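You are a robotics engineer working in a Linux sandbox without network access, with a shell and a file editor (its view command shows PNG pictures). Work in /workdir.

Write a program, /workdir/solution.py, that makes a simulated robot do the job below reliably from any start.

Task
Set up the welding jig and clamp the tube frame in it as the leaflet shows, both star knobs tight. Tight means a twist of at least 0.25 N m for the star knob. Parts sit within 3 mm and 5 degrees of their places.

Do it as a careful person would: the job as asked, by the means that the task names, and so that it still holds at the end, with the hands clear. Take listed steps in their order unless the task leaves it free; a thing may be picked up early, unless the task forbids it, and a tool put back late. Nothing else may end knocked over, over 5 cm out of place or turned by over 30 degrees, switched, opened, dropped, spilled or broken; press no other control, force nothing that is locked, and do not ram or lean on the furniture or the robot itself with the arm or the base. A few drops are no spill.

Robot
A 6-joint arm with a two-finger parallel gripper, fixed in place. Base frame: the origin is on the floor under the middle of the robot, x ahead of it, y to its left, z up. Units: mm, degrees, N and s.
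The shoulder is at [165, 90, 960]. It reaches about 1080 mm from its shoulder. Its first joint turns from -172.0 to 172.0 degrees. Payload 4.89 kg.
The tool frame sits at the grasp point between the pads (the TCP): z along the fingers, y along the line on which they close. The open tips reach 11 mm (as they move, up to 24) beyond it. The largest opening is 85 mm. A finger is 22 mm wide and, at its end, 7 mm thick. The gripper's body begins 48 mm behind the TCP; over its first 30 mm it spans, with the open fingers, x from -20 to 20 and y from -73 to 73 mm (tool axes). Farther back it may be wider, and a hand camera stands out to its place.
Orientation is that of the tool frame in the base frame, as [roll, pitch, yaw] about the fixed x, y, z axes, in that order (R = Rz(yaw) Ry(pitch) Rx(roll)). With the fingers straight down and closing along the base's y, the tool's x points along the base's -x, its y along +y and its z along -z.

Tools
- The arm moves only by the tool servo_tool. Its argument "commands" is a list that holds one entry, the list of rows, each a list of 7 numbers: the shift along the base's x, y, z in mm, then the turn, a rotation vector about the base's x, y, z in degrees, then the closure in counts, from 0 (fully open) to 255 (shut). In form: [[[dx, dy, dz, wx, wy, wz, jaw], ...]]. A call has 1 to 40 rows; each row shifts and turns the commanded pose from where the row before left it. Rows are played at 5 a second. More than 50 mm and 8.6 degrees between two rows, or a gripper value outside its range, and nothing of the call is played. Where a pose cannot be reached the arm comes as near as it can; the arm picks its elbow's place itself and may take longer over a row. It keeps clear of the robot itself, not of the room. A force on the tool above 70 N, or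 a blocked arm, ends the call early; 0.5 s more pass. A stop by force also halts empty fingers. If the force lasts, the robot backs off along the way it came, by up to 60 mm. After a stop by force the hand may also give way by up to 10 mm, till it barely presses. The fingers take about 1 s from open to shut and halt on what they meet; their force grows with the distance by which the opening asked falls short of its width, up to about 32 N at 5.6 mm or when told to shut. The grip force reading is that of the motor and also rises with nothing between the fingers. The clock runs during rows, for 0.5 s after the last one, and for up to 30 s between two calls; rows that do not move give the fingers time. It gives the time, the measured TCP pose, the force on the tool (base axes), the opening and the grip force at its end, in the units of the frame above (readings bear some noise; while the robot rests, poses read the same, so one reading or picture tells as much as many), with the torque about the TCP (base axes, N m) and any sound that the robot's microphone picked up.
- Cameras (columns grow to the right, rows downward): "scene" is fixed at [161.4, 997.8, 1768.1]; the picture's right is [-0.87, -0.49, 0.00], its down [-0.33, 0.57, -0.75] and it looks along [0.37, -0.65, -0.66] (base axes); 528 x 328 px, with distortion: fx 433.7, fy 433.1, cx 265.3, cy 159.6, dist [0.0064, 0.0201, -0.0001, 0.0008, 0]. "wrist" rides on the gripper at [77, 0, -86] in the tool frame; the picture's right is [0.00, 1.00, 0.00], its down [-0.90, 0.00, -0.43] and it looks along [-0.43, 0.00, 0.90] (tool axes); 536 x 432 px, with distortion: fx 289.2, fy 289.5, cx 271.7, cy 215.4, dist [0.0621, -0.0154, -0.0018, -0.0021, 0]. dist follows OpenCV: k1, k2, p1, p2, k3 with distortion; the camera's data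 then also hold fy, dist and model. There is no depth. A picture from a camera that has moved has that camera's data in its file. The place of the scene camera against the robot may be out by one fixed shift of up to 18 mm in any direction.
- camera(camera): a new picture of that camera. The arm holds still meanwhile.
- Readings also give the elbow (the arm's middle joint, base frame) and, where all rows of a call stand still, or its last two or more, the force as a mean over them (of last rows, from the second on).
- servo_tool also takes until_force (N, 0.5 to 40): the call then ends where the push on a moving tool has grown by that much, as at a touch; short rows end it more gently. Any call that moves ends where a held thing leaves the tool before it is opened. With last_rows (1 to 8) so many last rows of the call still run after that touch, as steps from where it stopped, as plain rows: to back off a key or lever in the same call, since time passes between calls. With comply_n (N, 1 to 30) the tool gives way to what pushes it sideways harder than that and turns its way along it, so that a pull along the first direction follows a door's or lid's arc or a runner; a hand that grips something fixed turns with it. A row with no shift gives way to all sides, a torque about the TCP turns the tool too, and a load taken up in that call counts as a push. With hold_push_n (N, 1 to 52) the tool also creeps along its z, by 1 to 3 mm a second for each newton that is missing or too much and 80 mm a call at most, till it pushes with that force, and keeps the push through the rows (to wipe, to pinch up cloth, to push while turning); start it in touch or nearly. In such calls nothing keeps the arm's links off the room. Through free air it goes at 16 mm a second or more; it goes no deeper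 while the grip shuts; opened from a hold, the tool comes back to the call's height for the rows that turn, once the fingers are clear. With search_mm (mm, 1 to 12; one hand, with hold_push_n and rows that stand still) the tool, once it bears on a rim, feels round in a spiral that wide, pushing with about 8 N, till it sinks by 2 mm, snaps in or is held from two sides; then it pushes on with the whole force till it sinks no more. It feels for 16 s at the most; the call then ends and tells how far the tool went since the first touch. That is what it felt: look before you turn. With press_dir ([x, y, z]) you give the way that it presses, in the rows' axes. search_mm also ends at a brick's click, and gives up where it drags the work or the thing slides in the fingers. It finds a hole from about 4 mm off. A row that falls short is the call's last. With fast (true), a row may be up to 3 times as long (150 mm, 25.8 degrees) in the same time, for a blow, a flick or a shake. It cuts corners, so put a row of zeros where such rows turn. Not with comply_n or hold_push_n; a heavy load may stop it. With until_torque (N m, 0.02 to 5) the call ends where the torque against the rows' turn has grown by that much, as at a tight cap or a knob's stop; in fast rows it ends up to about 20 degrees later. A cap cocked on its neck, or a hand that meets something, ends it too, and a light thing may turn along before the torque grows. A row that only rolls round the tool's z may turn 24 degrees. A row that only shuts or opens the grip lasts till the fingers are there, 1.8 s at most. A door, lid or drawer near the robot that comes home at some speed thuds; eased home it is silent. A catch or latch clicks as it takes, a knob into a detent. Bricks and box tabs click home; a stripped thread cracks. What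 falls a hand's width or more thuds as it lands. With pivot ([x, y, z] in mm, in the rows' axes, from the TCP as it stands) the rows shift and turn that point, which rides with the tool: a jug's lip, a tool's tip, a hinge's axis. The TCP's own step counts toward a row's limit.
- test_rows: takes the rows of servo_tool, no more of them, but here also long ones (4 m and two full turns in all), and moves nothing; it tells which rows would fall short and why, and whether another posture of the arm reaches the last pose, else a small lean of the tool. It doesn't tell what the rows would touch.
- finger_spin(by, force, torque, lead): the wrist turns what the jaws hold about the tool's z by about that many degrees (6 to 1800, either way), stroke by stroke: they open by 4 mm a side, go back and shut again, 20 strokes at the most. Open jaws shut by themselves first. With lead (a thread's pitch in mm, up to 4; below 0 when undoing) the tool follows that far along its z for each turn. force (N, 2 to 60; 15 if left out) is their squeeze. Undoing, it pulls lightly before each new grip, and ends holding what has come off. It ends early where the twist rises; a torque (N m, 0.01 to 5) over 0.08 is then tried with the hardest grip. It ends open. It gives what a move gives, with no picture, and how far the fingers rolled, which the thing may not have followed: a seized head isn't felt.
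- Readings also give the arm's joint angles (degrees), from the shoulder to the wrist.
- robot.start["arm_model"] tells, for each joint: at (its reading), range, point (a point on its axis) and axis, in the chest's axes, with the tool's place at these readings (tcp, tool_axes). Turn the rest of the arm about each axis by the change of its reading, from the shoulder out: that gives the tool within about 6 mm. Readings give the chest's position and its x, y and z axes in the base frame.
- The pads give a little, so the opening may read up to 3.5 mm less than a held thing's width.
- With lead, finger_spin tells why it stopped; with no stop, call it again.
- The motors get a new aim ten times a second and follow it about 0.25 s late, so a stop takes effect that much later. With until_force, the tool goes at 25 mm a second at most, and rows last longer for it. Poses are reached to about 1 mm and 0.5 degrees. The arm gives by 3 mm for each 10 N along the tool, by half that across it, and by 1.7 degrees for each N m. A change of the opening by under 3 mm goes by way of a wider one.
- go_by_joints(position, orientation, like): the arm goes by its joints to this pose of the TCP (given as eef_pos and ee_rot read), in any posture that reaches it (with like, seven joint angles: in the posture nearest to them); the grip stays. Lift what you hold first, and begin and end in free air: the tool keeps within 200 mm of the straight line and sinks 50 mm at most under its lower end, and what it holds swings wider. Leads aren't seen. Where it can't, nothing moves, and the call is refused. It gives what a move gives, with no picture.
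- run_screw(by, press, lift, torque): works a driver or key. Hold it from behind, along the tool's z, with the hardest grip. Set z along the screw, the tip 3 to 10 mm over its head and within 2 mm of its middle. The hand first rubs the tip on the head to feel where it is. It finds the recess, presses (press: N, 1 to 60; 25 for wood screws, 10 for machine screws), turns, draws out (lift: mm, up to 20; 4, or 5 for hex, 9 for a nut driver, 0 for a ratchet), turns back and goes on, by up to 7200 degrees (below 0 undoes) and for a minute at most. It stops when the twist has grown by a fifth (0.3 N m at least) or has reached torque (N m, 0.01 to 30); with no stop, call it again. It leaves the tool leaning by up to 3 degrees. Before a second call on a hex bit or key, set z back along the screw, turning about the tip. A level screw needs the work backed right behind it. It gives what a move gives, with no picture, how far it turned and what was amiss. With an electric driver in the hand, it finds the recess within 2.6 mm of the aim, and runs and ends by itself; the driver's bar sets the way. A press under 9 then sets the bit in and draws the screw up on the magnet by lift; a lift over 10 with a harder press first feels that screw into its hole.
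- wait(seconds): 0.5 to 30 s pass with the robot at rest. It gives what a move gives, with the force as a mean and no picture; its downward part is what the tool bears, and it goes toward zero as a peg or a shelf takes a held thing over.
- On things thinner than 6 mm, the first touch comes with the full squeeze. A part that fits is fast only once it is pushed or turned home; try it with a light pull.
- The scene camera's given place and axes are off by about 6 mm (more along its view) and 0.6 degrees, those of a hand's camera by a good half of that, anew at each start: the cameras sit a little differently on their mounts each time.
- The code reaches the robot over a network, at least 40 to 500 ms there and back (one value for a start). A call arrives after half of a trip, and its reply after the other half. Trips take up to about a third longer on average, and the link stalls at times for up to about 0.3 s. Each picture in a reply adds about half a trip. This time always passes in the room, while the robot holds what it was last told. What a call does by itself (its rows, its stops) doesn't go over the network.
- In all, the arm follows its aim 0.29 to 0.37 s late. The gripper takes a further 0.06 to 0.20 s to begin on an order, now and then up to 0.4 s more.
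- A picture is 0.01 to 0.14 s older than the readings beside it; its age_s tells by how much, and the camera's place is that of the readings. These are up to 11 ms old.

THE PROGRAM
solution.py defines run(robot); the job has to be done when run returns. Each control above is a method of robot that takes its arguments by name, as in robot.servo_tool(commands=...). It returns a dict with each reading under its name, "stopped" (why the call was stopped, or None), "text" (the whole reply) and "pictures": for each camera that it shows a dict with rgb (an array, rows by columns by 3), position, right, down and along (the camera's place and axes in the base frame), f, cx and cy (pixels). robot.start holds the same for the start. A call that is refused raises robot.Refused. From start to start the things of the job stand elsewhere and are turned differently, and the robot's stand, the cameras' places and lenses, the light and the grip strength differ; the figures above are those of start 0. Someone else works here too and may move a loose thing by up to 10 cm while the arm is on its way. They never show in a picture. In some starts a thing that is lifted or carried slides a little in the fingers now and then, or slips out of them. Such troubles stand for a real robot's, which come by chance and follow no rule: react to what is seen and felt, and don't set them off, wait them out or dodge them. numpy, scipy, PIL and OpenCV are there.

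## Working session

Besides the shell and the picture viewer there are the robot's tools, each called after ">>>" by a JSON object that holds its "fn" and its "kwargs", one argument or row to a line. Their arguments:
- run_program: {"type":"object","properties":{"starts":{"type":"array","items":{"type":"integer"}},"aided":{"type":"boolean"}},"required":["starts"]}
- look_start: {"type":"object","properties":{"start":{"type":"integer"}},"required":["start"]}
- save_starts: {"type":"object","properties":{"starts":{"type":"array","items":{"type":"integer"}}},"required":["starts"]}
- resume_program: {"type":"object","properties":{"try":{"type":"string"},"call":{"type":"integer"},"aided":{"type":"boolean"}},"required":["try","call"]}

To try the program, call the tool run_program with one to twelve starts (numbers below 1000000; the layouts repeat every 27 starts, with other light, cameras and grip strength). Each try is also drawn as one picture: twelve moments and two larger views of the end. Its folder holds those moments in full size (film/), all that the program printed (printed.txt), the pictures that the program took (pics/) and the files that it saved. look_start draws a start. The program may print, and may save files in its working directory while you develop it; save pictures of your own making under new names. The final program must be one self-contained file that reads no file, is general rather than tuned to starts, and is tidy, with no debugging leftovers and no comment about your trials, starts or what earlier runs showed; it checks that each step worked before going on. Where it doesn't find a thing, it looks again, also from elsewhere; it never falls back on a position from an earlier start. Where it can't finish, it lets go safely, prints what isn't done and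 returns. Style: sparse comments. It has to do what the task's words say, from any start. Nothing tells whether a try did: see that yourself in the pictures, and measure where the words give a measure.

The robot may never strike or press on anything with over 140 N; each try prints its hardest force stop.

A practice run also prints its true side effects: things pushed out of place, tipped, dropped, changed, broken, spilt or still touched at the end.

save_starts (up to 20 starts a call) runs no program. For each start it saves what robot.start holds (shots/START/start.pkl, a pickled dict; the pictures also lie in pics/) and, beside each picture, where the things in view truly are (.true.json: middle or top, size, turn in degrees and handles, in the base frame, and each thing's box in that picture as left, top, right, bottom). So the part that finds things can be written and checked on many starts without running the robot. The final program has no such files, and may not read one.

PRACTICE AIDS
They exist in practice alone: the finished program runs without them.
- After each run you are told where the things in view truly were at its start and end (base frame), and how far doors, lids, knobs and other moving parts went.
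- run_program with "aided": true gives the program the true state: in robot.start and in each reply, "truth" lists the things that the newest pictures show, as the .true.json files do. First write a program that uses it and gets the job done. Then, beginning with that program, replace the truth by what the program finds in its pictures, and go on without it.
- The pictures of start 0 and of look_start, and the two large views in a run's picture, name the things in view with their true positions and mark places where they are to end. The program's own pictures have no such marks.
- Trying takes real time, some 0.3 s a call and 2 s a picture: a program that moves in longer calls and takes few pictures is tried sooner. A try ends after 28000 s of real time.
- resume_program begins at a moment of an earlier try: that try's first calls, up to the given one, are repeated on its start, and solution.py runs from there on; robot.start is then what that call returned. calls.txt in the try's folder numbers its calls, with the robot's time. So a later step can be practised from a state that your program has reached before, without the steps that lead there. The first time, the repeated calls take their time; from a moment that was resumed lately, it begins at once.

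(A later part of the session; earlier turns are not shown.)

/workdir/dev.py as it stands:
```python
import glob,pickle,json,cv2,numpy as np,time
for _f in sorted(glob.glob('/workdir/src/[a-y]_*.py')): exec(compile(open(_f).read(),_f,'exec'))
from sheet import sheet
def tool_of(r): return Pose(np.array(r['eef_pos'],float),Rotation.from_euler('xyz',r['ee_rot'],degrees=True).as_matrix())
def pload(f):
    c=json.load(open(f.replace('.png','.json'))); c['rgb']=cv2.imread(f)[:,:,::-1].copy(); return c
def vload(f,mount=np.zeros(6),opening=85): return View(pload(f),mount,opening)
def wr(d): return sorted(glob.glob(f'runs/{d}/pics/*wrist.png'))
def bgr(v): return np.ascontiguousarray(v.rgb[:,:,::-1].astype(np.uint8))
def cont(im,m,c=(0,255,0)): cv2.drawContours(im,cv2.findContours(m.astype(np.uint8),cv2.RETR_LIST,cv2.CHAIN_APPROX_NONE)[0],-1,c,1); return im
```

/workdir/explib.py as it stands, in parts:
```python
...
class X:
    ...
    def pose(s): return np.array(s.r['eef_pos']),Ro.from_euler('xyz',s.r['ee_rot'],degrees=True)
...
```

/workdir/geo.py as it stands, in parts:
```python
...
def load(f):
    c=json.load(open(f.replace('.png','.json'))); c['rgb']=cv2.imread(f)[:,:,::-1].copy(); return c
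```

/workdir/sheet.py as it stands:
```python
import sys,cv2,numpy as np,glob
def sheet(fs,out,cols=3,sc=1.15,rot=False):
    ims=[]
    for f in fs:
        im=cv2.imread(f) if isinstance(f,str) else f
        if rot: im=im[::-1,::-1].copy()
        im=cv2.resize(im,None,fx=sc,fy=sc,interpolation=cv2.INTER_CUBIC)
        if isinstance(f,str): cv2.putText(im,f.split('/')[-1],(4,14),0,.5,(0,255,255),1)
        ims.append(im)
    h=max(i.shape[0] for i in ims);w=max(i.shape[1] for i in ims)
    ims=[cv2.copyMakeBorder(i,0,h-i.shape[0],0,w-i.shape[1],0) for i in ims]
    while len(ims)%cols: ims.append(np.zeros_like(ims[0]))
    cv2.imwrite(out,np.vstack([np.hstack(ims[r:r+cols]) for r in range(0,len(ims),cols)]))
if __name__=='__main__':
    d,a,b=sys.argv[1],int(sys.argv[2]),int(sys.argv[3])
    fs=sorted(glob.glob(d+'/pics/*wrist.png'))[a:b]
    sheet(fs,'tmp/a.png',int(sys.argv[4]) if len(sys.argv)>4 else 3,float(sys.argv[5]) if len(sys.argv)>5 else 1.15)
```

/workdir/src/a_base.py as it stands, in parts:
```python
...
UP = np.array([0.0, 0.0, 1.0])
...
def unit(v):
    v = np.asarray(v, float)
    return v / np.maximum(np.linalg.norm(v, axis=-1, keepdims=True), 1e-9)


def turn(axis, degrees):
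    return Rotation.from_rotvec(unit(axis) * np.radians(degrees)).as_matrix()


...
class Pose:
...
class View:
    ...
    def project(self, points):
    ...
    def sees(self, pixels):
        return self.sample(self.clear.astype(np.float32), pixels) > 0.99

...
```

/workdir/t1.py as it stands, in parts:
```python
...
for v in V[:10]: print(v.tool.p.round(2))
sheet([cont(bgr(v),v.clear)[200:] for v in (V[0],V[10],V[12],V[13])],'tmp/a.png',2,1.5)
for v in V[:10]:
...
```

>>> {"fn": "run_program", "kwargs": {
  "starts": [1,4,6,12,13,15,17,21,22,26],
  "aided": true
}}

```text
start 1: the program ran to its end; ended at 57 s after 40 calls; force stops 0; side effects: none; picture: runs/009_start1/film.png
truly, at the start (base frame, mm): stop pin middle [389.0, -389.0, 766.0], turned -140.0 degrees; stop pin middle [835.0, -446.0, 766.0], turned -25.0 degrees; stop pin middle [711.0, -591.0, 766.0], turned 150.0 degrees; stop pin middle [544.0, -552.0, 766.0], turned -51.0 degrees; stop pin middle [855.0, -396.0, 766.0], turned 31.0 degrees; stop pin middle [393.0, -285.0, 766.0], turned -71.0 degrees; long frame tube middle [554.0, 24.0, 752.0], turned -3.0 degrees; short frame tube middle [484.0, 176.0, 752.0], turned 179.0 degrees; locating pin middle [707.0, -295.0, 773.0], turned -134.0 degrees; hinge barrel middle [390.0, -336.0, 751.0], turned 118.0 degrees; bridge clamp middle [769.0, -667.0, 746.0], turned -175.0 degrees; thick washer middle [367.0, -485.0, 745.0], turned -32.0 degrees; long frame tube middle [612.0, 89.0, 752.0], turned -6.0 degrees; short frame tube middle [532.0, 335.0, 752.0], turned -131.0 degrees; locating pin middle [585.0, -672.0, 773.0], turned 105.0 degrees; hinge barrel middle [755.0, -98.0, 751.0], turned 22.0 degrees
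truly, at the end (base frame, mm): stop pin middle [389.0, -389.0, 766.0], turned -140.0 degrees; stop pin middle [835.0, -446.0, 766.0], turned -25.0 degrees; stop pin middle [711.0, -591.0, 766.0], turned 150.0 degrees; stop pin middle [544.0, -552.0, 766.0], turned -51.0 degrees; stop pin middle [855.0, -396.0, 766.0], turned 31.0 degrees; stop pin middle [393.0, -285.0, 766.0], turned -71.0 degrees; long frame tube middle [554.0, 24.0, 752.0], turned -3.0 degrees; short frame tube middle [484.0, 176.0, 752.0], turned 179.0 degrees; locating pin middle [707.0, -295.0, 773.0], turned -134.0 degrees; hinge barrel middle [390.0, -336.0, 751.0], turned 118.0 degrees; bridge clamp middle [769.0, -667.0, 746.0], turned -175.0 degrees; thick washer middle [367.0, -485.0, 745.0], turned -32.0 degrees; long frame tube middle [612.0, 89.0, 752.0], turned -6.0 degrees; short frame tube middle [532.0, 335.0, 752.0], turned -131.0 degrees; locating pin middle [585.0, -672.0, 773.0], turned 105.0 degrees; bridge clamp middle [610.0, -506.0, 746.0], turned 1.0 degrees
[ 549.65 -200.29  772.52] -0.15 [ 1.46 -2.54 -4.14 -0.16  0.01 -0.12] [33, 29, 26, 29, 29, 25, 29] 0.202 [-0.21 -0.77  0.29] -6.9 -6.9

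start 4: the program ran to its end; ended at 51 s after 38 calls; force stops 0; side effects: none; picture: runs/009_start4/film.png
truly, at the start (base frame, mm): stop pin middle [636.0, -259.0, 766.0], turned -66.0 degrees; stop pin middle [570.0, -95.0, 768.0], turned 126.0 degrees; stop pin middle [466.0, -211.0, 766.0], turned -162.0 degrees; stop pin middle [497.0, 90.0, 766.0], turned 177.0 degrees; stop pin middle [889.0, -133.0, 766.0], turned 90.0 degrees; stop pin middle [833.0, -212.0, 766.0], turned 58.0 degrees; long frame tube middle [840.0, 202.0, 752.0], turned -103.0 degrees; short frame tube middle [639.0, 722.0, 752.0], turned 2.0 degrees; locating pin middle [576.0, -313.0, 773.0], turned -135.0 degrees; hinge barrel middle [794.0, -1.0, 751.0], turned 32.0 degrees; bridge clamp middle [621.0, -93.0, 746.0], turned -1.0 degrees; thick washer middle [486.0, -299.0, 745.0], turned -148.0 degrees; long frame tube middle [748.0, 436.0, 752.0], turned 166.0 degrees; short frame tube middle [658.0, 581.0, 752.0], turned 157.0 degrees; locating pin middle [724.0, -220.0, 773.0], turned -25.0 degrees; hinge barrel middle [811.0, -301.0, 751.0], turned 82.0 degrees
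truly, at the end (base frame, mm): stop pin middle [636.0, -259.0, 766.0], turned -66.0 degrees; stop pin middle [570.0, -95.0, 768.0], turned 126.0 degrees; stop pin middle [466.0, -211.0, 766.0], turned -162.0 degrees; stop pin middle [497.0, 90.0, 766.0], turned 177.0 degrees; stop pin middle [889.0, -133.0, 766.0], turned 90.0 degrees; stop pin middle [833.0, -212.0, 766.0], turned 58.0 degrees; long frame tube middle [840.0, 202.0, 752.0], turned -103.0 degrees; short frame tube middle [639.0, 722.0, 752.0], turned 2.0 degrees; locating pin middle [576.0, -313.0, 773.0], turned -135.0 degrees; hinge barrel middle [794.0, -1.0, 751.0], turned 32.0 degrees; bridge clamp middle [621.0, -93.0, 746.0], turned -1.0 degrees; thick washer middle [486.0, -299.0, 745.0], turned -148.0 degrees; long frame tube middle [748.0, 436.0, 752.0], turned 166.0 degrees; short frame tube middle [658.0, 581.0, 752.0], turned 157.0 degrees; locating pin middle [724.0, -220.0, 773.0], turned -25.0 degrees; hinge barrel middle [811.0, -301.0, 751.0], turned 82.0 degrees
[649.92 200.03 772.15] 0.15 [ 2.29 -1.09 -3.99 -0.13  0.59  0.17] [33, 28, 25, 29, 22, 29, 27] 0.205 [-0.17  0.55 -0.01] -3.2 -3.3

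start 6: the program ran to its end; ended at 62 s after 38 calls; force stops 0; side effects: none; picture: runs/009_start6/film.png
truly, at the start (base frame, mm): stop pin middle [346.0, -491.0, 766.0], turned 95.0 degrees; stop pin middle [121.0, -489.0, 766.0], turned 139.0 degrees; stop pin middle [189.0, -485.0, 766.0], turned -97.0 degrees; stop pin middle [426.0, -541.0, 766.0], turned 134.0 degrees; stop pin middle [469.0, -424.0, 766.0], turned 68.0 degrees; stop pin middle [393.0, -237.0, 766.0], turned -83.0 degrees; long frame tube middle [797.0, -114.0, 752.0], turned -42.0 degrees; short frame tube middle [835.0, 76.0, 752.0], turned 138.0 degrees; locating pin middle [641.0, -576.0, 773.0], turned -68.0 degrees; hinge barrel middle [794.0, -298.0, 751.0], turned -30.0 degrees; bridge clamp middle [251.0, -613.0, 746.0], turned -16.0 degrees; thick washer middle [353.0, -556.0, 745.0], turned -45.0 degrees; long frame tube middle [795.0, -20.0, 752.0], turned -46.0 degrees; short frame tube middle [1026.0, -58.0, 752.0], turned 59.0 degrees; locating pin middle [266.0, -337.0, 773.0], turned 90.0 degrees; hinge barrel middle [412.0, -409.0, 751.0], turned -132.0 degrees
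truly, at the end (base frame, mm): stop pin middle [346.0, -491.0, 766.0], turned 95.0 degrees; stop pin middle [121.0, -489.0, 766.0], turned 139.0 degrees; stop pin middle [189.0, -485.0, 766.0], turned -97.0 degrees; stop pin middle [426.0, -541.0, 766.0], turned 134.0 degrees; stop pin middle [469.0, -424.0, 766.0], turned 68.0 degrees; stop pin middle [393.0, -237.0, 766.0], turned -83.0 degrees; long frame tube middle [797.0, -114.0, 752.0], turned -42.0 degrees; short frame tube middle [835.0, 76.0, 752.0], turned 138.0 degrees; locating pin middle [641.0, -576.0, 773.0], turned -68.0 degrees; hinge barrel middle [794.0, -298.0, 751.0], turned -30.0 degrees; bridge clamp middle [251.0, -613.0, 746.0], turned -16.0 degrees; thick washer middle [353.0, -556.0, 745.0], turned -45.0 degrees; long frame tube middle [795.0, -20.0, 752.0], turned -46.0 degrees; short frame tube middle [1026.0, -58.0, 752.0], turned 59.0 degrees; locating pin middle [266.0, -337.0, 773.0], turned 90.0 degrees; hinge barrel middle [412.0, -409.0, 751.0], turned -132.0 degrees
[ 601.23 -247.21  772.44] -45.2 [ 1.2   2.78 -3.33  0.   -0.22  0.29] [33, 26, 26, 29, 23, 28, 28] 0.15 [0.14 0.16 0.27] -4.3 -4.2

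start 12: the program ran to its end; ended at 61 s after 38 calls; force stops 0; side effects: none; picture: runs/009_start12/film.png
truly, at the start (base frame, mm): stop pin middle [931.0, -286.0, 766.0], turned 7.0 degrees; stop pin middle [617.0, -4.0, 766.0], turned 132.0 degrees; stop pin middle [687.0, -461.0, 766.0], turned 173.0 degrees; stop pin middle [944.0, -147.0, 766.0], turned 113.0 degrees; stop pin middle [867.0, -360.0, 766.0], turned 87.0 degrees; stop pin middle [797.0, -397.0, 766.0], turned 10.0 degrees; long frame tube middle [987.0, 172.0, 752.0], turned 81.0 degrees; short frame tube middle [753.0, 293.0, 752.0], turned -8.0 degrees; locating pin middle [690.0, -402.0, 773.0], turned -177.0 degrees; hinge barrel middle [698.0, -142.0, 751.0], turned -3.0 degrees; bridge clamp middle [811.0, -165.0, 746.0], turned -97.0 degrees; thick washer middle [765.0, -480.0, 745.0], turned 176.0 degrees; long frame tube middle [772.0, 392.0, 752.0], turned -10.0 degrees; short frame tube middle [741.0, 546.0, 752.0], turned -64.0 degrees; locating pin middle [796.0, -266.0, 773.0], turned -90.0 degrees; hinge barrel middle [1015.0, -173.0, 751.0], turned 47.0 degrees
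truly, at the end (base frame, mm): stop pin middle [931.0, -286.0, 766.0], turned 7.0 degrees; stop pin middle [617.0, -4.0, 766.0], turned 132.0 degrees; stop pin middle [687.0, -461.0, 766.0], turned 173.0 degrees; stop pin middle [944.0, -147.0, 766.0], turned 113.0 degrees; stop pin middle [867.0, -360.0, 766.0], turned 87.0 degrees; stop pin middle [797.0, -397.0, 766.0], turned 10.0 degrees; long frame tube middle [987.0, 172.0, 752.0], turned 81.0 degrees; short frame tube middle [753.0, 293.0, 752.0], turned -8.0 degrees; locating pin middle [690.0, -402.0, 773.0], turned -177.0 degrees; hinge barrel middle [698.0, -142.0, 751.0], turned -3.0 degrees; bridge clamp middle [811.0, -165.0, 746.0], turned -97.0 degrees; thick washer middle [765.0, -480.0, 745.0], turned 176.0 degrees; long frame tube middle [772.0, 392.0, 752.0], turned -10.0 degrees; short frame tube middle [741.0, 546.0, 752.0], turned -64.0 degrees; locating pin middle [796.0, -266.0, 773.0], turned -90.0 degrees; hinge barrel middle [1015.0, -173.0, 751.0], turned 47.0 degrees
[799.64  49.51 772.26] -0.07 [-2.71 -0.71 -1.74  0.38  0.11  0.36] [33, 30, 26, 30, 24, 29, 29] 0.128 [-0.51 -0.24  0.14] -0.0 0.0
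stop fell short [697. 311. 992.] 0.8335988056765266 2.020556587206617
stop fell short [ 697. -212.  992.] 0.7903088169873538 -19.855518733956227

start 13: the program ran to its end; ended at 54 s after 38 calls; force stops 0; side effects: none; picture: runs/009_start13/film.png
truly, at the start (base frame, mm): stop pin middle [560.0, 108.0, 766.0], turned -16.0 degrees; stop pin middle [905.0, -254.0, 766.0], turned -114.0 degrees; stop pin middle [617.0, -557.0, 766.0], turned 11.0 degrees; stop pin middle [562.0, -128.0, 766.0], turned 51.0 degrees; stop pin middle [595.0, -513.0, 766.0], turned 80.0 degrees; stop pin middle [534.0, -332.0, 766.0], turned -147.0 degrees; long frame tube middle [653.0, 177.0, 752.0], turned 2.0 degrees; short frame tube middle [637.0, 455.0, 752.0], turned -158.0 degrees; locating pin middle [861.0, -483.0, 773.0], turned 3.0 degrees; hinge barrel middle [888.0, -10.0, 751.0], turned 63.0 degrees; bridge clamp middle [683.0, -344.0, 746.0], turned 3.0 degrees; thick washer middle [843.0, -392.0, 745.0], turned -20.0 degrees; long frame tube middle [706.0, 240.0, 752.0], turned -8.0 degrees; short frame tube middle [641.0, 329.0, 752.0], turned -177.0 degrees; locating pin middle [688.0, -481.0, 773.0], turned 20.0 degrees; hinge barrel middle [734.0, -548.0, 751.0], turned 35.0 degrees
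truly, at the end (base frame, mm): stop pin middle [560.0, 108.0, 766.0], turned -16.0 degrees; stop pin middle [905.0, -254.0, 766.0], turned -114.0 degrees; stop pin middle [617.0, -557.0, 766.0], turned 11.0 degrees; stop pin middle [562.0, -128.0, 766.0], turned 51.0 degrees; stop pin middle [595.0, -513.0, 766.0], turned 80.0 degrees; stop pin middle [534.0, -332.0, 766.0], turned -147.0 degrees; long frame tube middle [653.0, 177.0, 752.0], turned 2.0 degrees; short frame tube middle [637.0, 455.0, 752.0], turned -158.0 degrees; locating pin middle [861.0, -483.0, 773.0], turned 3.0 degrees; hinge barrel middle [888.0, -10.0, 751.0], turned 63.0 degrees; bridge clamp middle [683.0, -344.0, 746.0], turned 3.0 degrees; thick washer middle [843.0, -392.0, 745.0], turned -20.0 degrees; long frame tube middle [706.0, 240.0, 752.0], turned -8.0 degrees; short frame tube middle [641.0, 329.0, 752.0], turned -177.0 degrees; locating pin middle [688.0, -481.0, 773.0], turned 20.0 degrees; hinge barrel middle [734.0, -548.0, 751.0], turned 35.0 degrees
[700.4  -49.35 772.28] 0.1 [ 3.18  0.51  2.17 -0.25 -0.13 -0.09] [33, 28, 23, 29, 25, 28, 28] 0.154 [0.12 0.66 0.23] -2.5 -2.5

start 15: the program ran to its end; ended at 55 s after 40 calls; force stops 0; side effects: none; picture: runs/009_start15/film.png
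truly, at the start (base frame, mm): stop pin middle [688.0, 90.0, 766.0], turned -5.0 degrees; stop pin middle [666.0, 190.0, 766.0], turned 7.0 degrees; stop pin middle [472.0, 338.0, 766.0], turned -118.0 degrees; stop pin middle [328.0, 340.0, 766.0], turned -162.0 degrees; stop pin middle [782.0, 459.0, 766.0], turned -126.0 degrees; stop pin middle [754.0, 225.0, 766.0], turned 13.0 degrees; long frame tube middle [262.0, 723.0, 752.0], turned 35.0 degrees; short frame tube middle [145.0, 850.0, 752.0], turned -175.0 degrees; locating pin middle [722.0, 277.0, 773.0], turned 38.0 degrees; hinge barrel middle [510.0, 641.0, 751.0], turned 168.0 degrees; bridge clamp middle [589.0, 308.0, 746.0], turned 49.0 degrees; thick washer middle [504.0, 157.0, 745.0], turned -27.0 degrees; long frame tube middle [212.0, 775.0, 752.0], turned 48.0 degrees; short frame tube middle [-54.0, 878.0, 752.0], turned 24.0 degrees; locating pin middle [405.0, 290.0, 773.0], turned -157.0 degrees; hinge barrel middle [735.0, 367.0, 751.0], turned -62.0 degrees
truly, at the end (base frame, mm): stop pin middle [688.0, 90.0, 766.0], turned -5.0 degrees; stop pin middle [666.0, 190.0, 766.0], turned 7.0 degrees; stop pin middle [472.0, 338.0, 766.0], turned -118.0 degrees; stop pin middle [328.0, 340.0, 766.0], turned -162.0 degrees; stop pin middle [782.0, 459.0, 766.0], turned -126.0 degrees; stop pin middle [754.0, 225.0, 766.0], turned 13.0 degrees; long frame tube middle [262.0, 723.0, 752.0], turned 35.0 degrees; short frame tube middle [145.0, 850.0, 752.0], turned -175.0 degrees; locating pin middle [722.0, 277.0, 773.0], turned 38.0 degrees; hinge barrel middle [510.0, 641.0, 751.0], turned 168.0 degrees; bridge clamp middle [589.0, 308.0, 746.0], turned 49.0 degrees; thick washer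 middle [504.0, 157.0, 745.0], turned -27.0 degrees; long frame tube middle [212.0, 775.0, 752.0], turned 48.0 degrees; short frame tube middle [-54.0, 878.0, 752.0], turned 24.0 degrees; locating pin middle [405.0, 290.0, 773.0], turned -157.0 degrees; hinge barrel middle [735.0, 367.0, 751.0], turned -62.0 degrees
[389.05 529.87 772.01] 44.97 [-0.32 -2.24 -4.22  0.12  0.3  -0.41] [33, 29, 26, 30, 25, 29, 30] 0.256 [ 0.12 -0.22  0.25] -3.0 -3.0

start 17: the program ran to its end; ended at 64 s after 38 calls; force stops 0; side effects: none; picture: runs/009_start17/film.png
truly, at the start (base frame, mm): stop pin middle [600.0, -100.0, 766.0], turned -124.0 degrees; stop pin middle [1004.0, -350.0, 766.0], turned 77.0 degrees; stop pin middle [590.0, -155.0, 766.0], turned 119.0 degrees; stop pin middle [642.0, -550.0, 766.0], turned 29.0 degrees; stop pin middle [945.0, -407.0, 766.0], turned -131.0 degrees; stop pin middle [942.0, -333.0, 766.0], turned -10.0 degrees; long frame tube middle [740.0, 177.0, 752.0], turned -5.0 degrees; short frame tube middle [695.0, 237.0, 752.0], turned -180.0 degrees; locating pin middle [754.0, -283.0, 750.0], turned -9.0 degrees; hinge barrel middle [573.0, -241.0, 751.0], turned -14.0 degrees; bridge clamp middle [721.0, -486.0, 746.0], turned -10.0 degrees; thick washer middle [570.0, -330.0, 745.0], turned 84.0 degrees; long frame tube middle [955.0, 359.0, 752.0], turned 135.0 degrees; short frame tube middle [570.0, 207.0, 752.0], turned 91.0 degrees; locating pin middle [732.0, -320.0, 773.0], turned 34.0 degrees; hinge barrel middle [873.0, -336.0, 751.0], turned -1.0 degrees
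truly, at the end (base frame, mm): stop pin middle [1004.0, -350.0, 766.0], turned 77.0 degrees; stop pin middle [590.0, -155.0, 766.0], turned 119.0 degrees; stop pin middle [642.0, -550.0, 766.0], turned 29.0 degrees; stop pin middle [945.0, -407.0, 766.0], turned -131.0 degrees; stop pin middle [942.0, -333.0, 766.0], turned -10.0 degrees; long frame tube middle [740.0, 177.0, 752.0], turned -5.0 degrees; short frame tube middle [695.0, 237.0, 752.0], turned -180.0 degrees; locating pin middle [754.0, -283.0, 750.0], turned -9.0 degrees; hinge barrel middle [573.0, -241.0, 751.0], turned -14.0 degrees; bridge clamp middle [721.0, -486.0, 746.0], turned -10.0 degrees; thick washer middle [570.0, -330.0, 745.0], turned 84.0 degrees; long frame tube middle [955.0, 359.0, 752.0], turned 135.0 degrees; short frame tube middle [570.0, 207.0, 752.0], turned 91.0 degrees; locating pin middle [732.0, -320.0, 773.0], turned 34.0 degrees; hinge barrel middle [873.0, -336.0, 751.0], turned -1.0 degrees; bridge clamp middle [776.0, -384.0, 746.0], turned 0.0 degrees
[749.54 -51.03 772.24] 0.09 [ 0.77  1.53  0.88  0.32  0.04 -0.01] [33, 28, 23, 29, 24, 27, 28] 0.183 [-0.12 -0.12  0.14] -1.1 -1.1

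start 21: the program ran to its end; ended at 60 s after 38 calls; force stops 0; side effects: none; picture: runs/009_start21/film.png
truly, at the start (base frame, mm): stop pin middle [445.0, -568.0, 766.0], turned -115.0 degrees; stop pin middle [150.0, -504.0, 766.0], turned 121.0 degrees; stop pin middle [267.0, -662.0, 766.0], turned 64.0 degrees; stop pin middle [196.0, -409.0, 766.0], turned 80.0 degrees; stop pin middle [506.0, -127.0, 766.0], turned -141.0 degrees; stop pin middle [398.0, -210.0, 766.0], turned -59.0 degrees; long frame tube middle [741.0, -54.0, 752.0], turned -42.0 degrees; short frame tube middle [807.0, 57.0, 752.0], turned 135.0 degrees; locating pin middle [512.0, -476.0, 773.0], turned -5.0 degrees; hinge barrel middle [532.0, -564.0, 751.0], turned -110.0 degrees; bridge clamp middle [360.0, -456.0, 746.0], turned -48.0 degrees; thick washer middle [473.0, -521.0, 745.0], turned 4.0 degrees; long frame tube middle [857.0, -78.0, 752.0], turned 136.0 degrees; short frame tube middle [918.0, 135.0, 752.0], turned -130.0 degrees; locating pin middle [361.0, -582.0, 773.0], turned -62.0 degrees; hinge barrel middle [475.0, -449.0, 751.0], turned 128.0 degrees
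truly, at the end (base frame, mm): stop pin middle [445.0, -568.0, 766.0], turned -115.0 degrees; stop pin middle [150.0, -504.0, 766.0], turned 121.0 degrees; stop pin middle [267.0, -662.0, 766.0], turned 64.0 degrees; stop pin middle [196.0, -409.0, 766.0], turned 80.0 degrees; stop pin middle [506.0, -127.0, 766.0], turned -141.0 degrees; stop pin middle [398.0, -210.0, 766.0], turned -59.0 degrees; long frame tube middle [741.0, -54.0, 752.0], turned -42.0 degrees; short frame tube middle [807.0, 57.0, 752.0], turned 135.0 degrees; locating pin middle [512.0, -476.0, 773.0], turned -5.0 degrees; hinge barrel middle [532.0, -564.0, 751.0], turned -110.0 degrees; bridge clamp middle [360.0, -456.0, 746.0], turned -48.0 degrees; thick washer middle [473.0, -521.0, 745.0], turned 4.0 degrees; long frame tube middle [857.0, -78.0, 752.0], turned 136.0 degrees; short frame tube middle [918.0, 135.0, 752.0], turned -130.0 degrees; locating pin middle [361.0, -582.0, 773.0], turned -62.0 degrees; hinge barrel middle [475.0, -449.0, 751.0], turned 128.0 degrees
[ 600.95 -246.79  772.22] -45.04 [ 0.25  0.18  4.19 -0.26  0.06 -0.05] [33, 27, 25, 29, 23, 28, 27] 0.144 [-0.37  0.06  0.15] -3.8 -3.8

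start 22: the program ran to its end; ended at 63 s after 40 calls; force stops 0; side effects: none; picture: runs/009_start22/film.png
truly, at the start (base frame, mm): stop pin middle [733.0, 203.0, 766.0], turned -15.0 degrees; stop pin middle [665.0, -2.0, 752.0], turned -138.0 degrees; stop pin middle [812.0, 130.0, 766.0], turned 74.0 degrees; stop pin middle [779.0, 21.0, 766.0], turned -152.0 degrees; stop pin middle [566.0, 531.0, 766.0], turned 86.0 degrees; stop pin middle [337.0, 202.0, 766.0], turned 176.0 degrees; long frame tube middle [242.0, 569.0, 752.0], turned 34.0 degrees; short frame tube middle [78.0, 610.0, 752.0], turned 30.0 degrees; locating pin middle [539.0, -21.0, 773.0], turned -75.0 degrees; hinge barrel middle [432.0, 166.0, 751.0], turned -107.0 degrees; bridge clamp middle [663.0, 183.0, 746.0], turned 57.0 degrees; thick washer middle [632.0, 363.0, 745.0], turned 165.0 degrees; long frame tube middle [162.0, 601.0, 752.0], turned 44.0 degrees; short frame tube middle [-30.0, 716.0, 752.0], turned 22.0 degrees; locating pin middle [723.0, -12.0, 773.0], turned -30.0 degrees; hinge barrel middle [690.0, 23.0, 751.0], turned -44.0 degrees
truly, at the end (base frame, mm): stop pin middle [733.0, 203.0, 766.0], turned -15.0 degrees; stop pin middle [665.0, -2.0, 752.0], turned -138.0 degrees; stop pin middle [812.0, 130.0, 766.0], turned 74.0 degrees; stop pin middle [779.0, 21.0, 766.0], turned -152.0 degrees; stop pin middle [566.0, 531.0, 766.0], turned 86.0 degrees; stop pin middle [337.0, 202.0, 766.0], turned 176.0 degrees; long frame tube middle [242.0, 569.0, 752.0], turned 34.0 degrees; short frame tube middle [78.0, 610.0, 752.0], turned 30.0 degrees; locating pin middle [539.0, -21.0, 773.0], turned -75.0 degrees; hinge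 barrel middle [432.0, 166.0, 751.0], turned -107.0 degrees; bridge clamp middle [663.0, 183.0, 746.0], turned 57.0 degrees; thick washer middle [632.0, 363.0, 745.0], turned 165.0 degrees; long frame tube middle [162.0, 601.0, 752.0], turned 44.0 degrees; short frame tube middle [-30.0, 716.0, 752.0], turned 22.0 degrees; locating pin middle [723.0, -12.0, 773.0], turned -30.0 degrees; hinge barrel middle [690.0, 23.0, 751.0], turned -44.0 degrees
[389.25 388.4  772.38] 44.88 [-1.12  0.44 -4.35 -0.12  0.41 -0.02] [33, 29, 21, 30, 23, 29, 24] 0.17 [ 0.27 -0.48  0.38] -8.4 -8.4

start 26: the program ran to its end; ended at 55 s after 38 calls; force stops 0; side effects: none; picture: runs/009_start26/film.png
truly, at the start (base frame, mm): stop pin middle [691.0, -57.0, 766.0], turned 23.0 degrees; stop pin middle [390.0, 26.0, 766.0], turned -39.0 degrees; stop pin middle [788.0, -229.0, 766.0], turned -97.0 degrees; stop pin middle [711.0, 15.0, 766.0], turned 146.0 degrees; stop pin middle [547.0, -330.0, 766.0], turned 30.0 degrees; stop pin middle [384.0, -90.0, 766.0], turned -95.0 degrees; long frame tube middle [591.0, 340.0, 752.0], turned -6.0 degrees; short frame tube middle [401.0, 390.0, 752.0], turned -86.0 degrees; locating pin middle [833.0, -265.0, 773.0], turned -100.0 degrees; hinge barrel middle [557.0, -109.0, 751.0], turned -156.0 degrees; bridge clamp middle [603.0, -396.0, 746.0], turned 95.0 degrees; thick washer middle [760.0, -170.0, 745.0], turned -170.0 degrees; long frame tube middle [718.0, 486.0, 752.0], turned 15.0 degrees; short frame tube middle [612.0, 600.0, 752.0], turned 25.0 degrees; locating pin middle [684.0, -229.0, 773.0], turned -16.0 degrees; hinge barrel middle [724.0, 82.0, 751.0], turned 162.0 degrees
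truly, at the end (base frame, mm): stop pin middle [691.0, -57.0, 766.0], turned 23.0 degrees; stop pin middle [390.0, 26.0, 766.0], turned -39.0 degrees; stop pin middle [788.0, -229.0, 766.0], turned -97.0 degrees; stop pin middle [711.0, 15.0, 766.0], turned 146.0 degrees; stop pin middle [547.0, -330.0, 766.0], turned 30.0 degrees; stop pin middle [384.0, -90.0, 766.0], turned -95.0 degrees; long frame tube middle [591.0, 340.0, 752.0], turned -6.0 degrees; short frame tube middle [401.0, 390.0, 752.0], turned -86.0 degrees; locating pin middle [833.0, -265.0, 773.0], turned -100.0 degrees; hinge barrel middle [557.0, -109.0, 751.0], turned -156.0 degrees; bridge clamp middle [603.0, -396.0, 746.0], turned 95.0 degrees; thick washer middle [760.0, -170.0, 745.0], turned -170.0 degrees; long frame tube middle [718.0, 486.0, 752.0], turned 15.0 degrees; short frame tube middle [612.0, 600.0, 752.0], turned 25.0 degrees; locating pin middle [684.0, -229.0, 773.0], turned -16.0 degrees; hinge barrel middle [724.0, 82.0, 751.0], turned 162.0 degrees
[550.43 100.29 772.  ] -0.31 [ 5.8   0.73 -3.97 -0.11 -0.34  0.05] [33, 27, 26, 30, 25, 28, 29] 0.217 [0.3  0.56 0.09] -9.0 -9.0
```

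```bash
cd /workdir
cat > t2.py <<'E'
from dev import *
m=np.array([1.61,-0.47,-1.7,-0.25,-0.51,0.14])
F=wr('005_start0')[7:]
V=[vload(f,m) for f in F]
def side(v,c,w=30,h=75,sc=7,z0=-8):
    d=unit((np.array(c)-v.pose.p)*[1,1,0]); s=np.cross(UP,d)
    a=np.arange(-w,w,1/sc); b=np.arange(h,z0,-1/sc)
    G=np.array(c)+a[None,:,None]*s+b[:,None,None]*UP
    im=cv2.remap(v.rgb,*v.project(G).astype(np.float32).transpose(2,0,1),cv2.INTER_CUBIC).clip(0,255).astype(np.uint8)[:,:,::-1].copy()
    im=(255*(im/255.)**0.7).astype(np.uint8)
    for z in range(0,h,5): y=int((h-z)*sc); cv2.line(im,(0,y),(12 if z%10 else 25,y),(255,255,255)); z%10 or cv2.putText(im,str(z),(27,y+4),0,.4,(255,255,255))
    for x in range(-25,26,5): X=int((x+w)*sc); cv2.line(im,(X,0),(X,12 if x%10 else 25),(255,255,255))
    return im
sheet([side(V[0],[918,-245.3,740]),side(V[1],[941.6,-352,740]),side(V[3],[750.5,-50.3,772]),side(V[3],[750.5,49.7,772])],'tmp/a.png',4,1)
E
python3 t2.py
```

```text
(no output)
```

View /workdir/tmp/a.png

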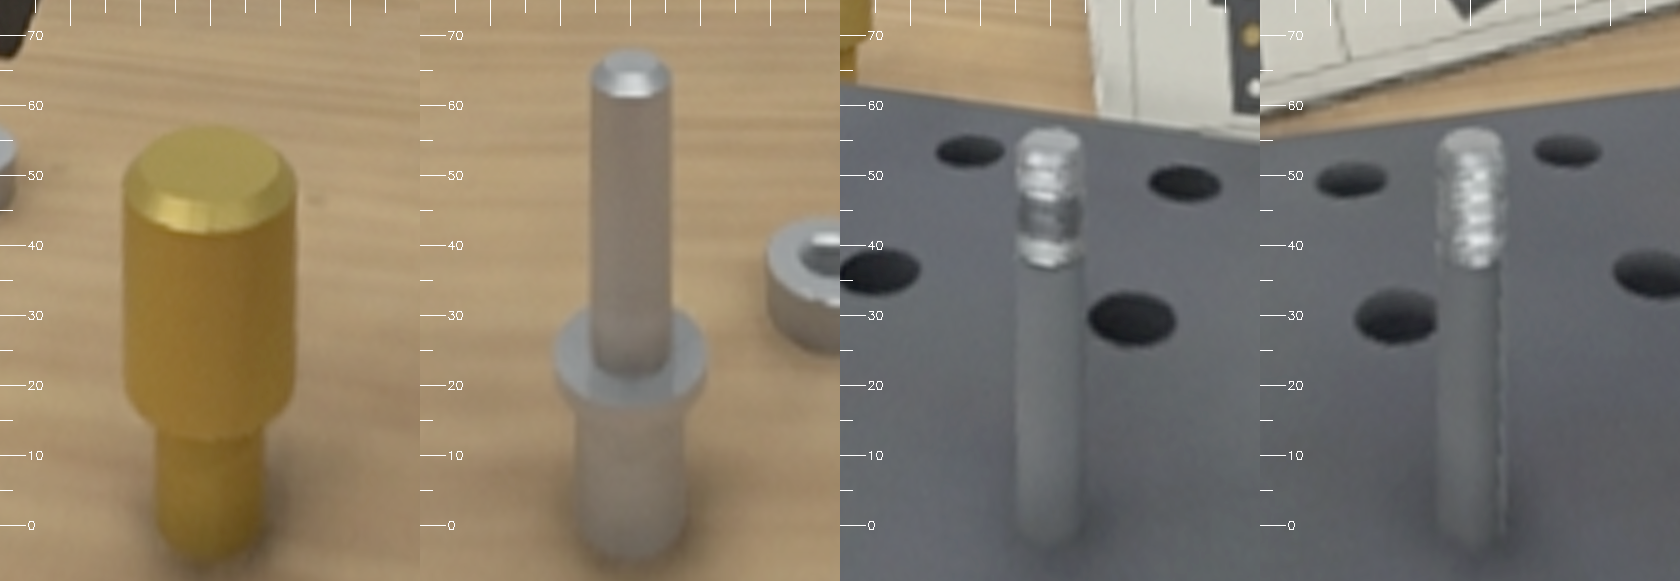

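```bash
cd /workdir
cat >> dev.py <<'E'
def survey(d):
    L=pickle.load(open(f'runs/{d}/log.pkl','rb'))
    return Pose(L['jig'][0],turn(UP,L['jig'][1])),[vload(f,L['mount']) for f in wr(d)[-18:]],L
SURV=[d.split('/')[-1] for d in sorted(glob.glob('runs/008_*')+glob.glob('runs/009_*'))]
E
cat > t3.py <<'E'
from dev import *
ims=[];ch=[]
for d in SURV:
    jig,V,L=survey(d)
    v=V[-2] if d[-2:] not in ('t4','t1') else V[-4]
    c=cv2.GaussianBlur(v.rgb,(0,0),0.7)+4
    u=np.log(c[...,0]/c[...,1]); w=np.log(c[...,2]/c[...,1])
    m=(v.clear>0)&(u-w>0.35)&(u<0.6)
    u0,w0=np.median(u[m]),np.median(w[m]); print(d,round(u0,2),round(w0,2),np.median(c[m],0).round(),(np.percentile(u[m],[10,90])-u0).round(2),(np.percentile(w[m],[10,90])-w0).round(2))
    ims.append(bgr(v)[:330]); ch.append(np.clip(np.dstack([128+250*(w-w0),128-125*(w-w0)-125*(u-u0),128+250*(u-u0)]),0,255).astype(np.uint8)[:330])
sheet([x for i in (0,2,4,5,6,8,10,11) for x in (ims[i],ch[i])],'tmp/a.png',4,0.9)
E
python3 t3.py
```

```text
008_start5 0.25 -0.34 [145. 113.  80.] [-0.02  0.03] [-0.03  0.03]
008_start7 0.28 -0.4 [147. 110.  74.] [-0.02  0.02] [-0.03  0.03]
009_start1 0.23 -0.28 [151. 120.  90.] [-0.02  0.02] [-0.03  0.06]
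009_start12 0.21 -0.26 [199. 160. 123.] [-0.01  0.01] [-0.03  0.03]
009_start13 0.22 -0.32 [178. 143. 103.] [-0.01  0.02] [-0.02  0.03]
009_start15 0.24 -0.35 [141. 111.  77.] [-0.02  0.02] [-0.03  0.03]
009_start17 0.23 -0.31 [197. 158. 115.] [-0.01  0.02] [-0.02  0.03]
009_start21 0.26 -0.37 [171. 133.  91.] [-0.01  0.02] [-0.02  0.03]
009_start22 0.2 -0.33 [149. 122.  87.] [-0.02  0.02] [-0.02  0.03]
009_start26 0.22 -0.37 [177. 143.  98.] [-0.01  0.02] [-0.03  0.03]
009_start4 0.26 -0.33 [119.  91.  65.] [-0.03  0.02] [-0.03  0.04]
009_start6 0.19 -0.31 [161. 133.  97.] [-0.01  0.02] [-0.02  0.02]
```

View /workdir/tmp/a.png

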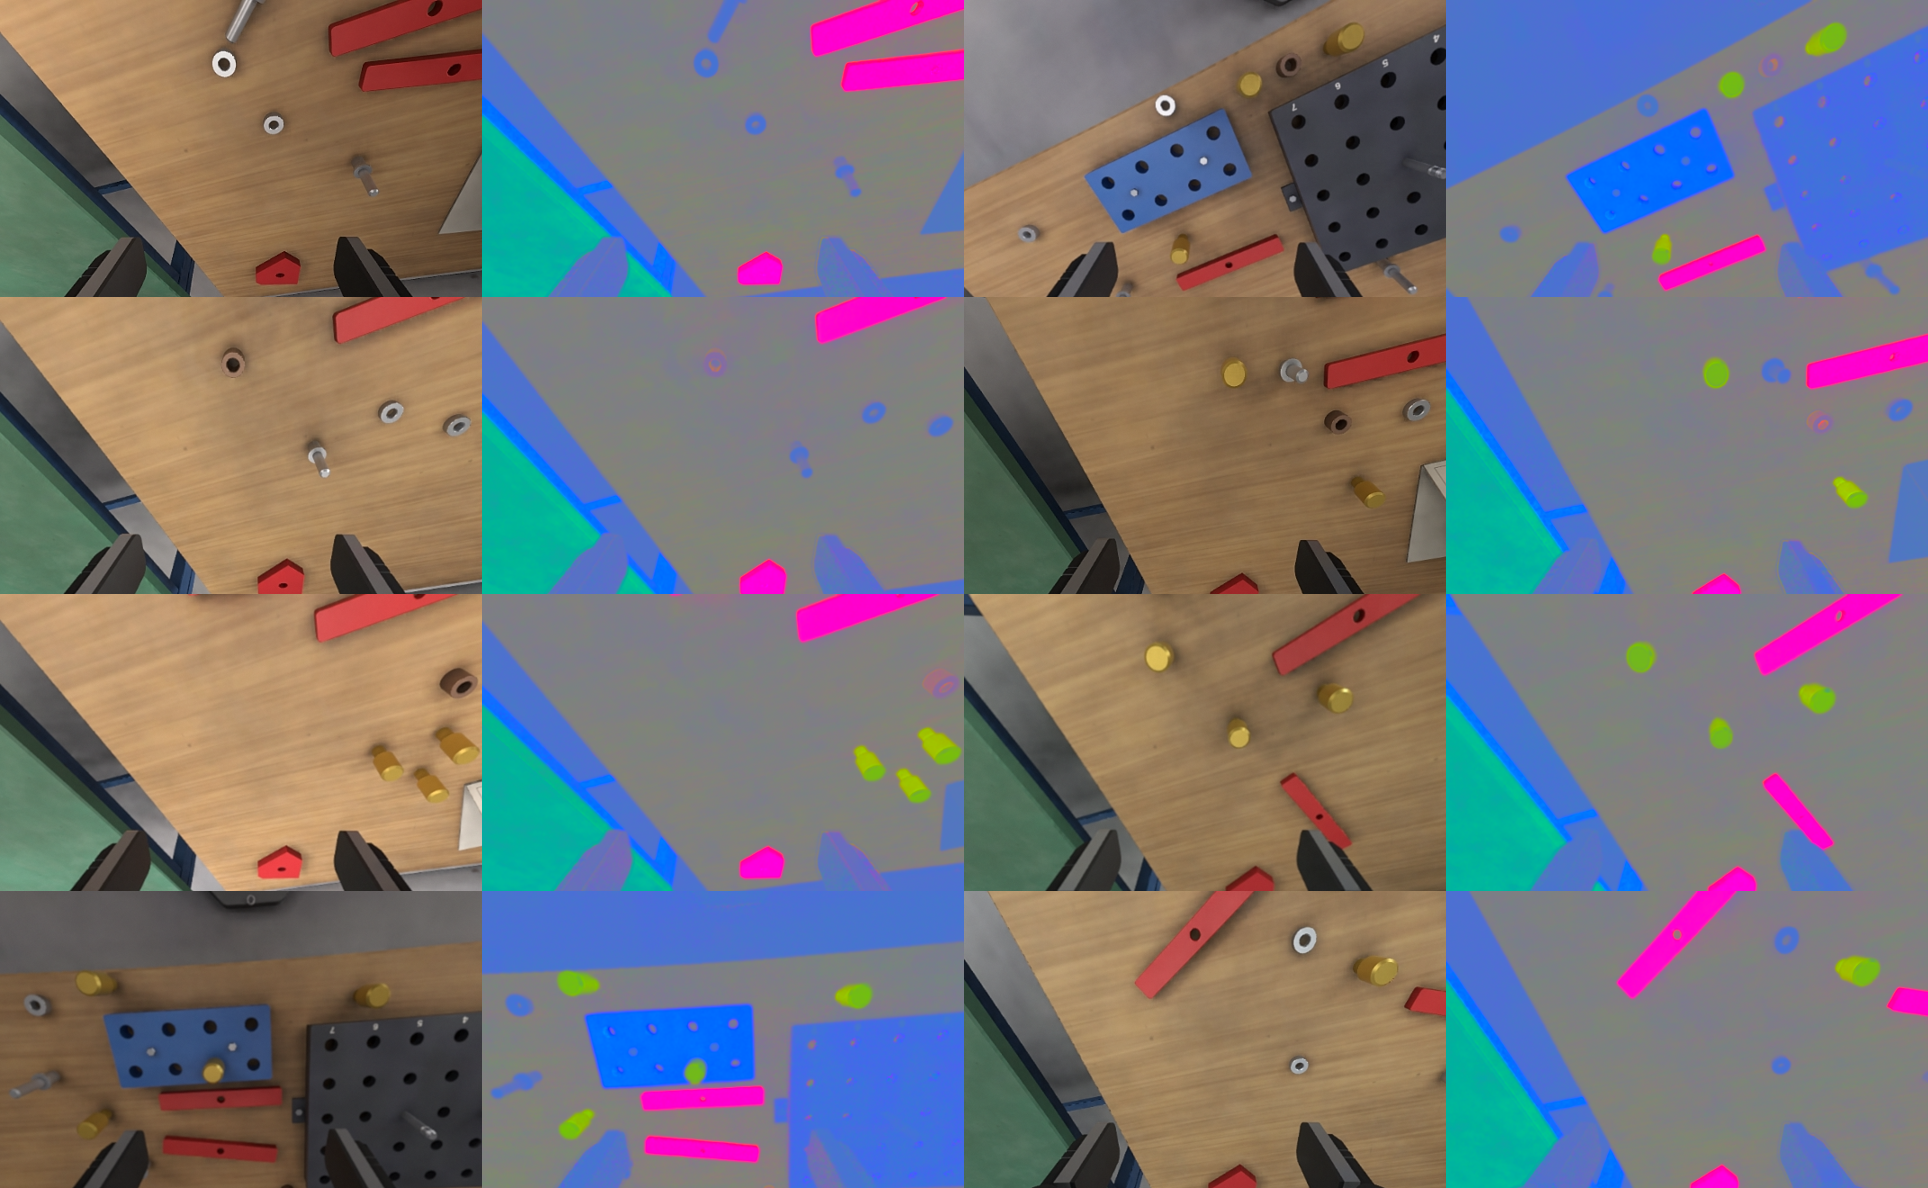

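```bash
cd /workdir
cat > t4.py <<'E'
from dev import *
def rect(v,P,xs,ys,z,sc):
    X,Y=np.meshgrid(np.arange(xs[1],xs[0],-1/sc),np.arange(ys[1],ys[0],-1/sc),indexing='ij')
    G=P(np.dstack([X,Y,X*0+z])); px=v.project(G)
    im=cv2.remap(v.rgb,*px.astype(np.float32).transpose(2,0,1),cv2.INTER_CUBIC).clip(0,255)
    return im[:,:,::-1].astype(np.uint8).copy(),v.sees(px)/np.linalg.norm(G-v.pose.p,axis=2)
def mosaic(V,jig,xs,ys,z,sc):
    R=[rect(v,jig,xs,ys,z,sc) for v in V]; k=np.argmax([r[1] for r in R],0)
    return np.take_along_axis(np.array([r[0] for r in R]),k[None,:,:,None],0)[0].copy()
if __name__=='__main__':
    ims=[]
    for d in SURV[:9]:
        jig,V,L=survey(d)
        im=mosaic(V[-10:],jig,(-300,600),(-900,900),-32,1/3)
        for x in range(-300,600,100): cv2.line(im,(0,(600-x)//3),(8,(600-x)//3),(0,255,255))
        for y in range(-900,900,100): cv2.line(im,((900-y)//3,292),((900-y)//3,300),(0,255,255))
        ims.append(im)
    sheet(ims,'tmp/a.png',3,1)
    m=np.array([1.61,-0.47,-1.7,-0.25,-0.51,0.14]); V=[vload(f,m) for f in wr('005_start0')[7:]]
    P=Pose(np.array([673,536,740.]))
    jig,W,L=survey('009_start4')
    a=[rect(V[5],P,(-35,35),(-35,35),26,6)[0],rect(V[6],P,(-35,35),(-35,35),26,6)[0],rect(V[7],Pose(np.array([750.5,-.3,740])),(-170,-30),(-440,-160),22,3)[0]]
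    cv2.imwrite('tmp/b.png',np.hstack([i[:420] for i in a]))
E
python3 t4.py
```

```text
(no output)
```

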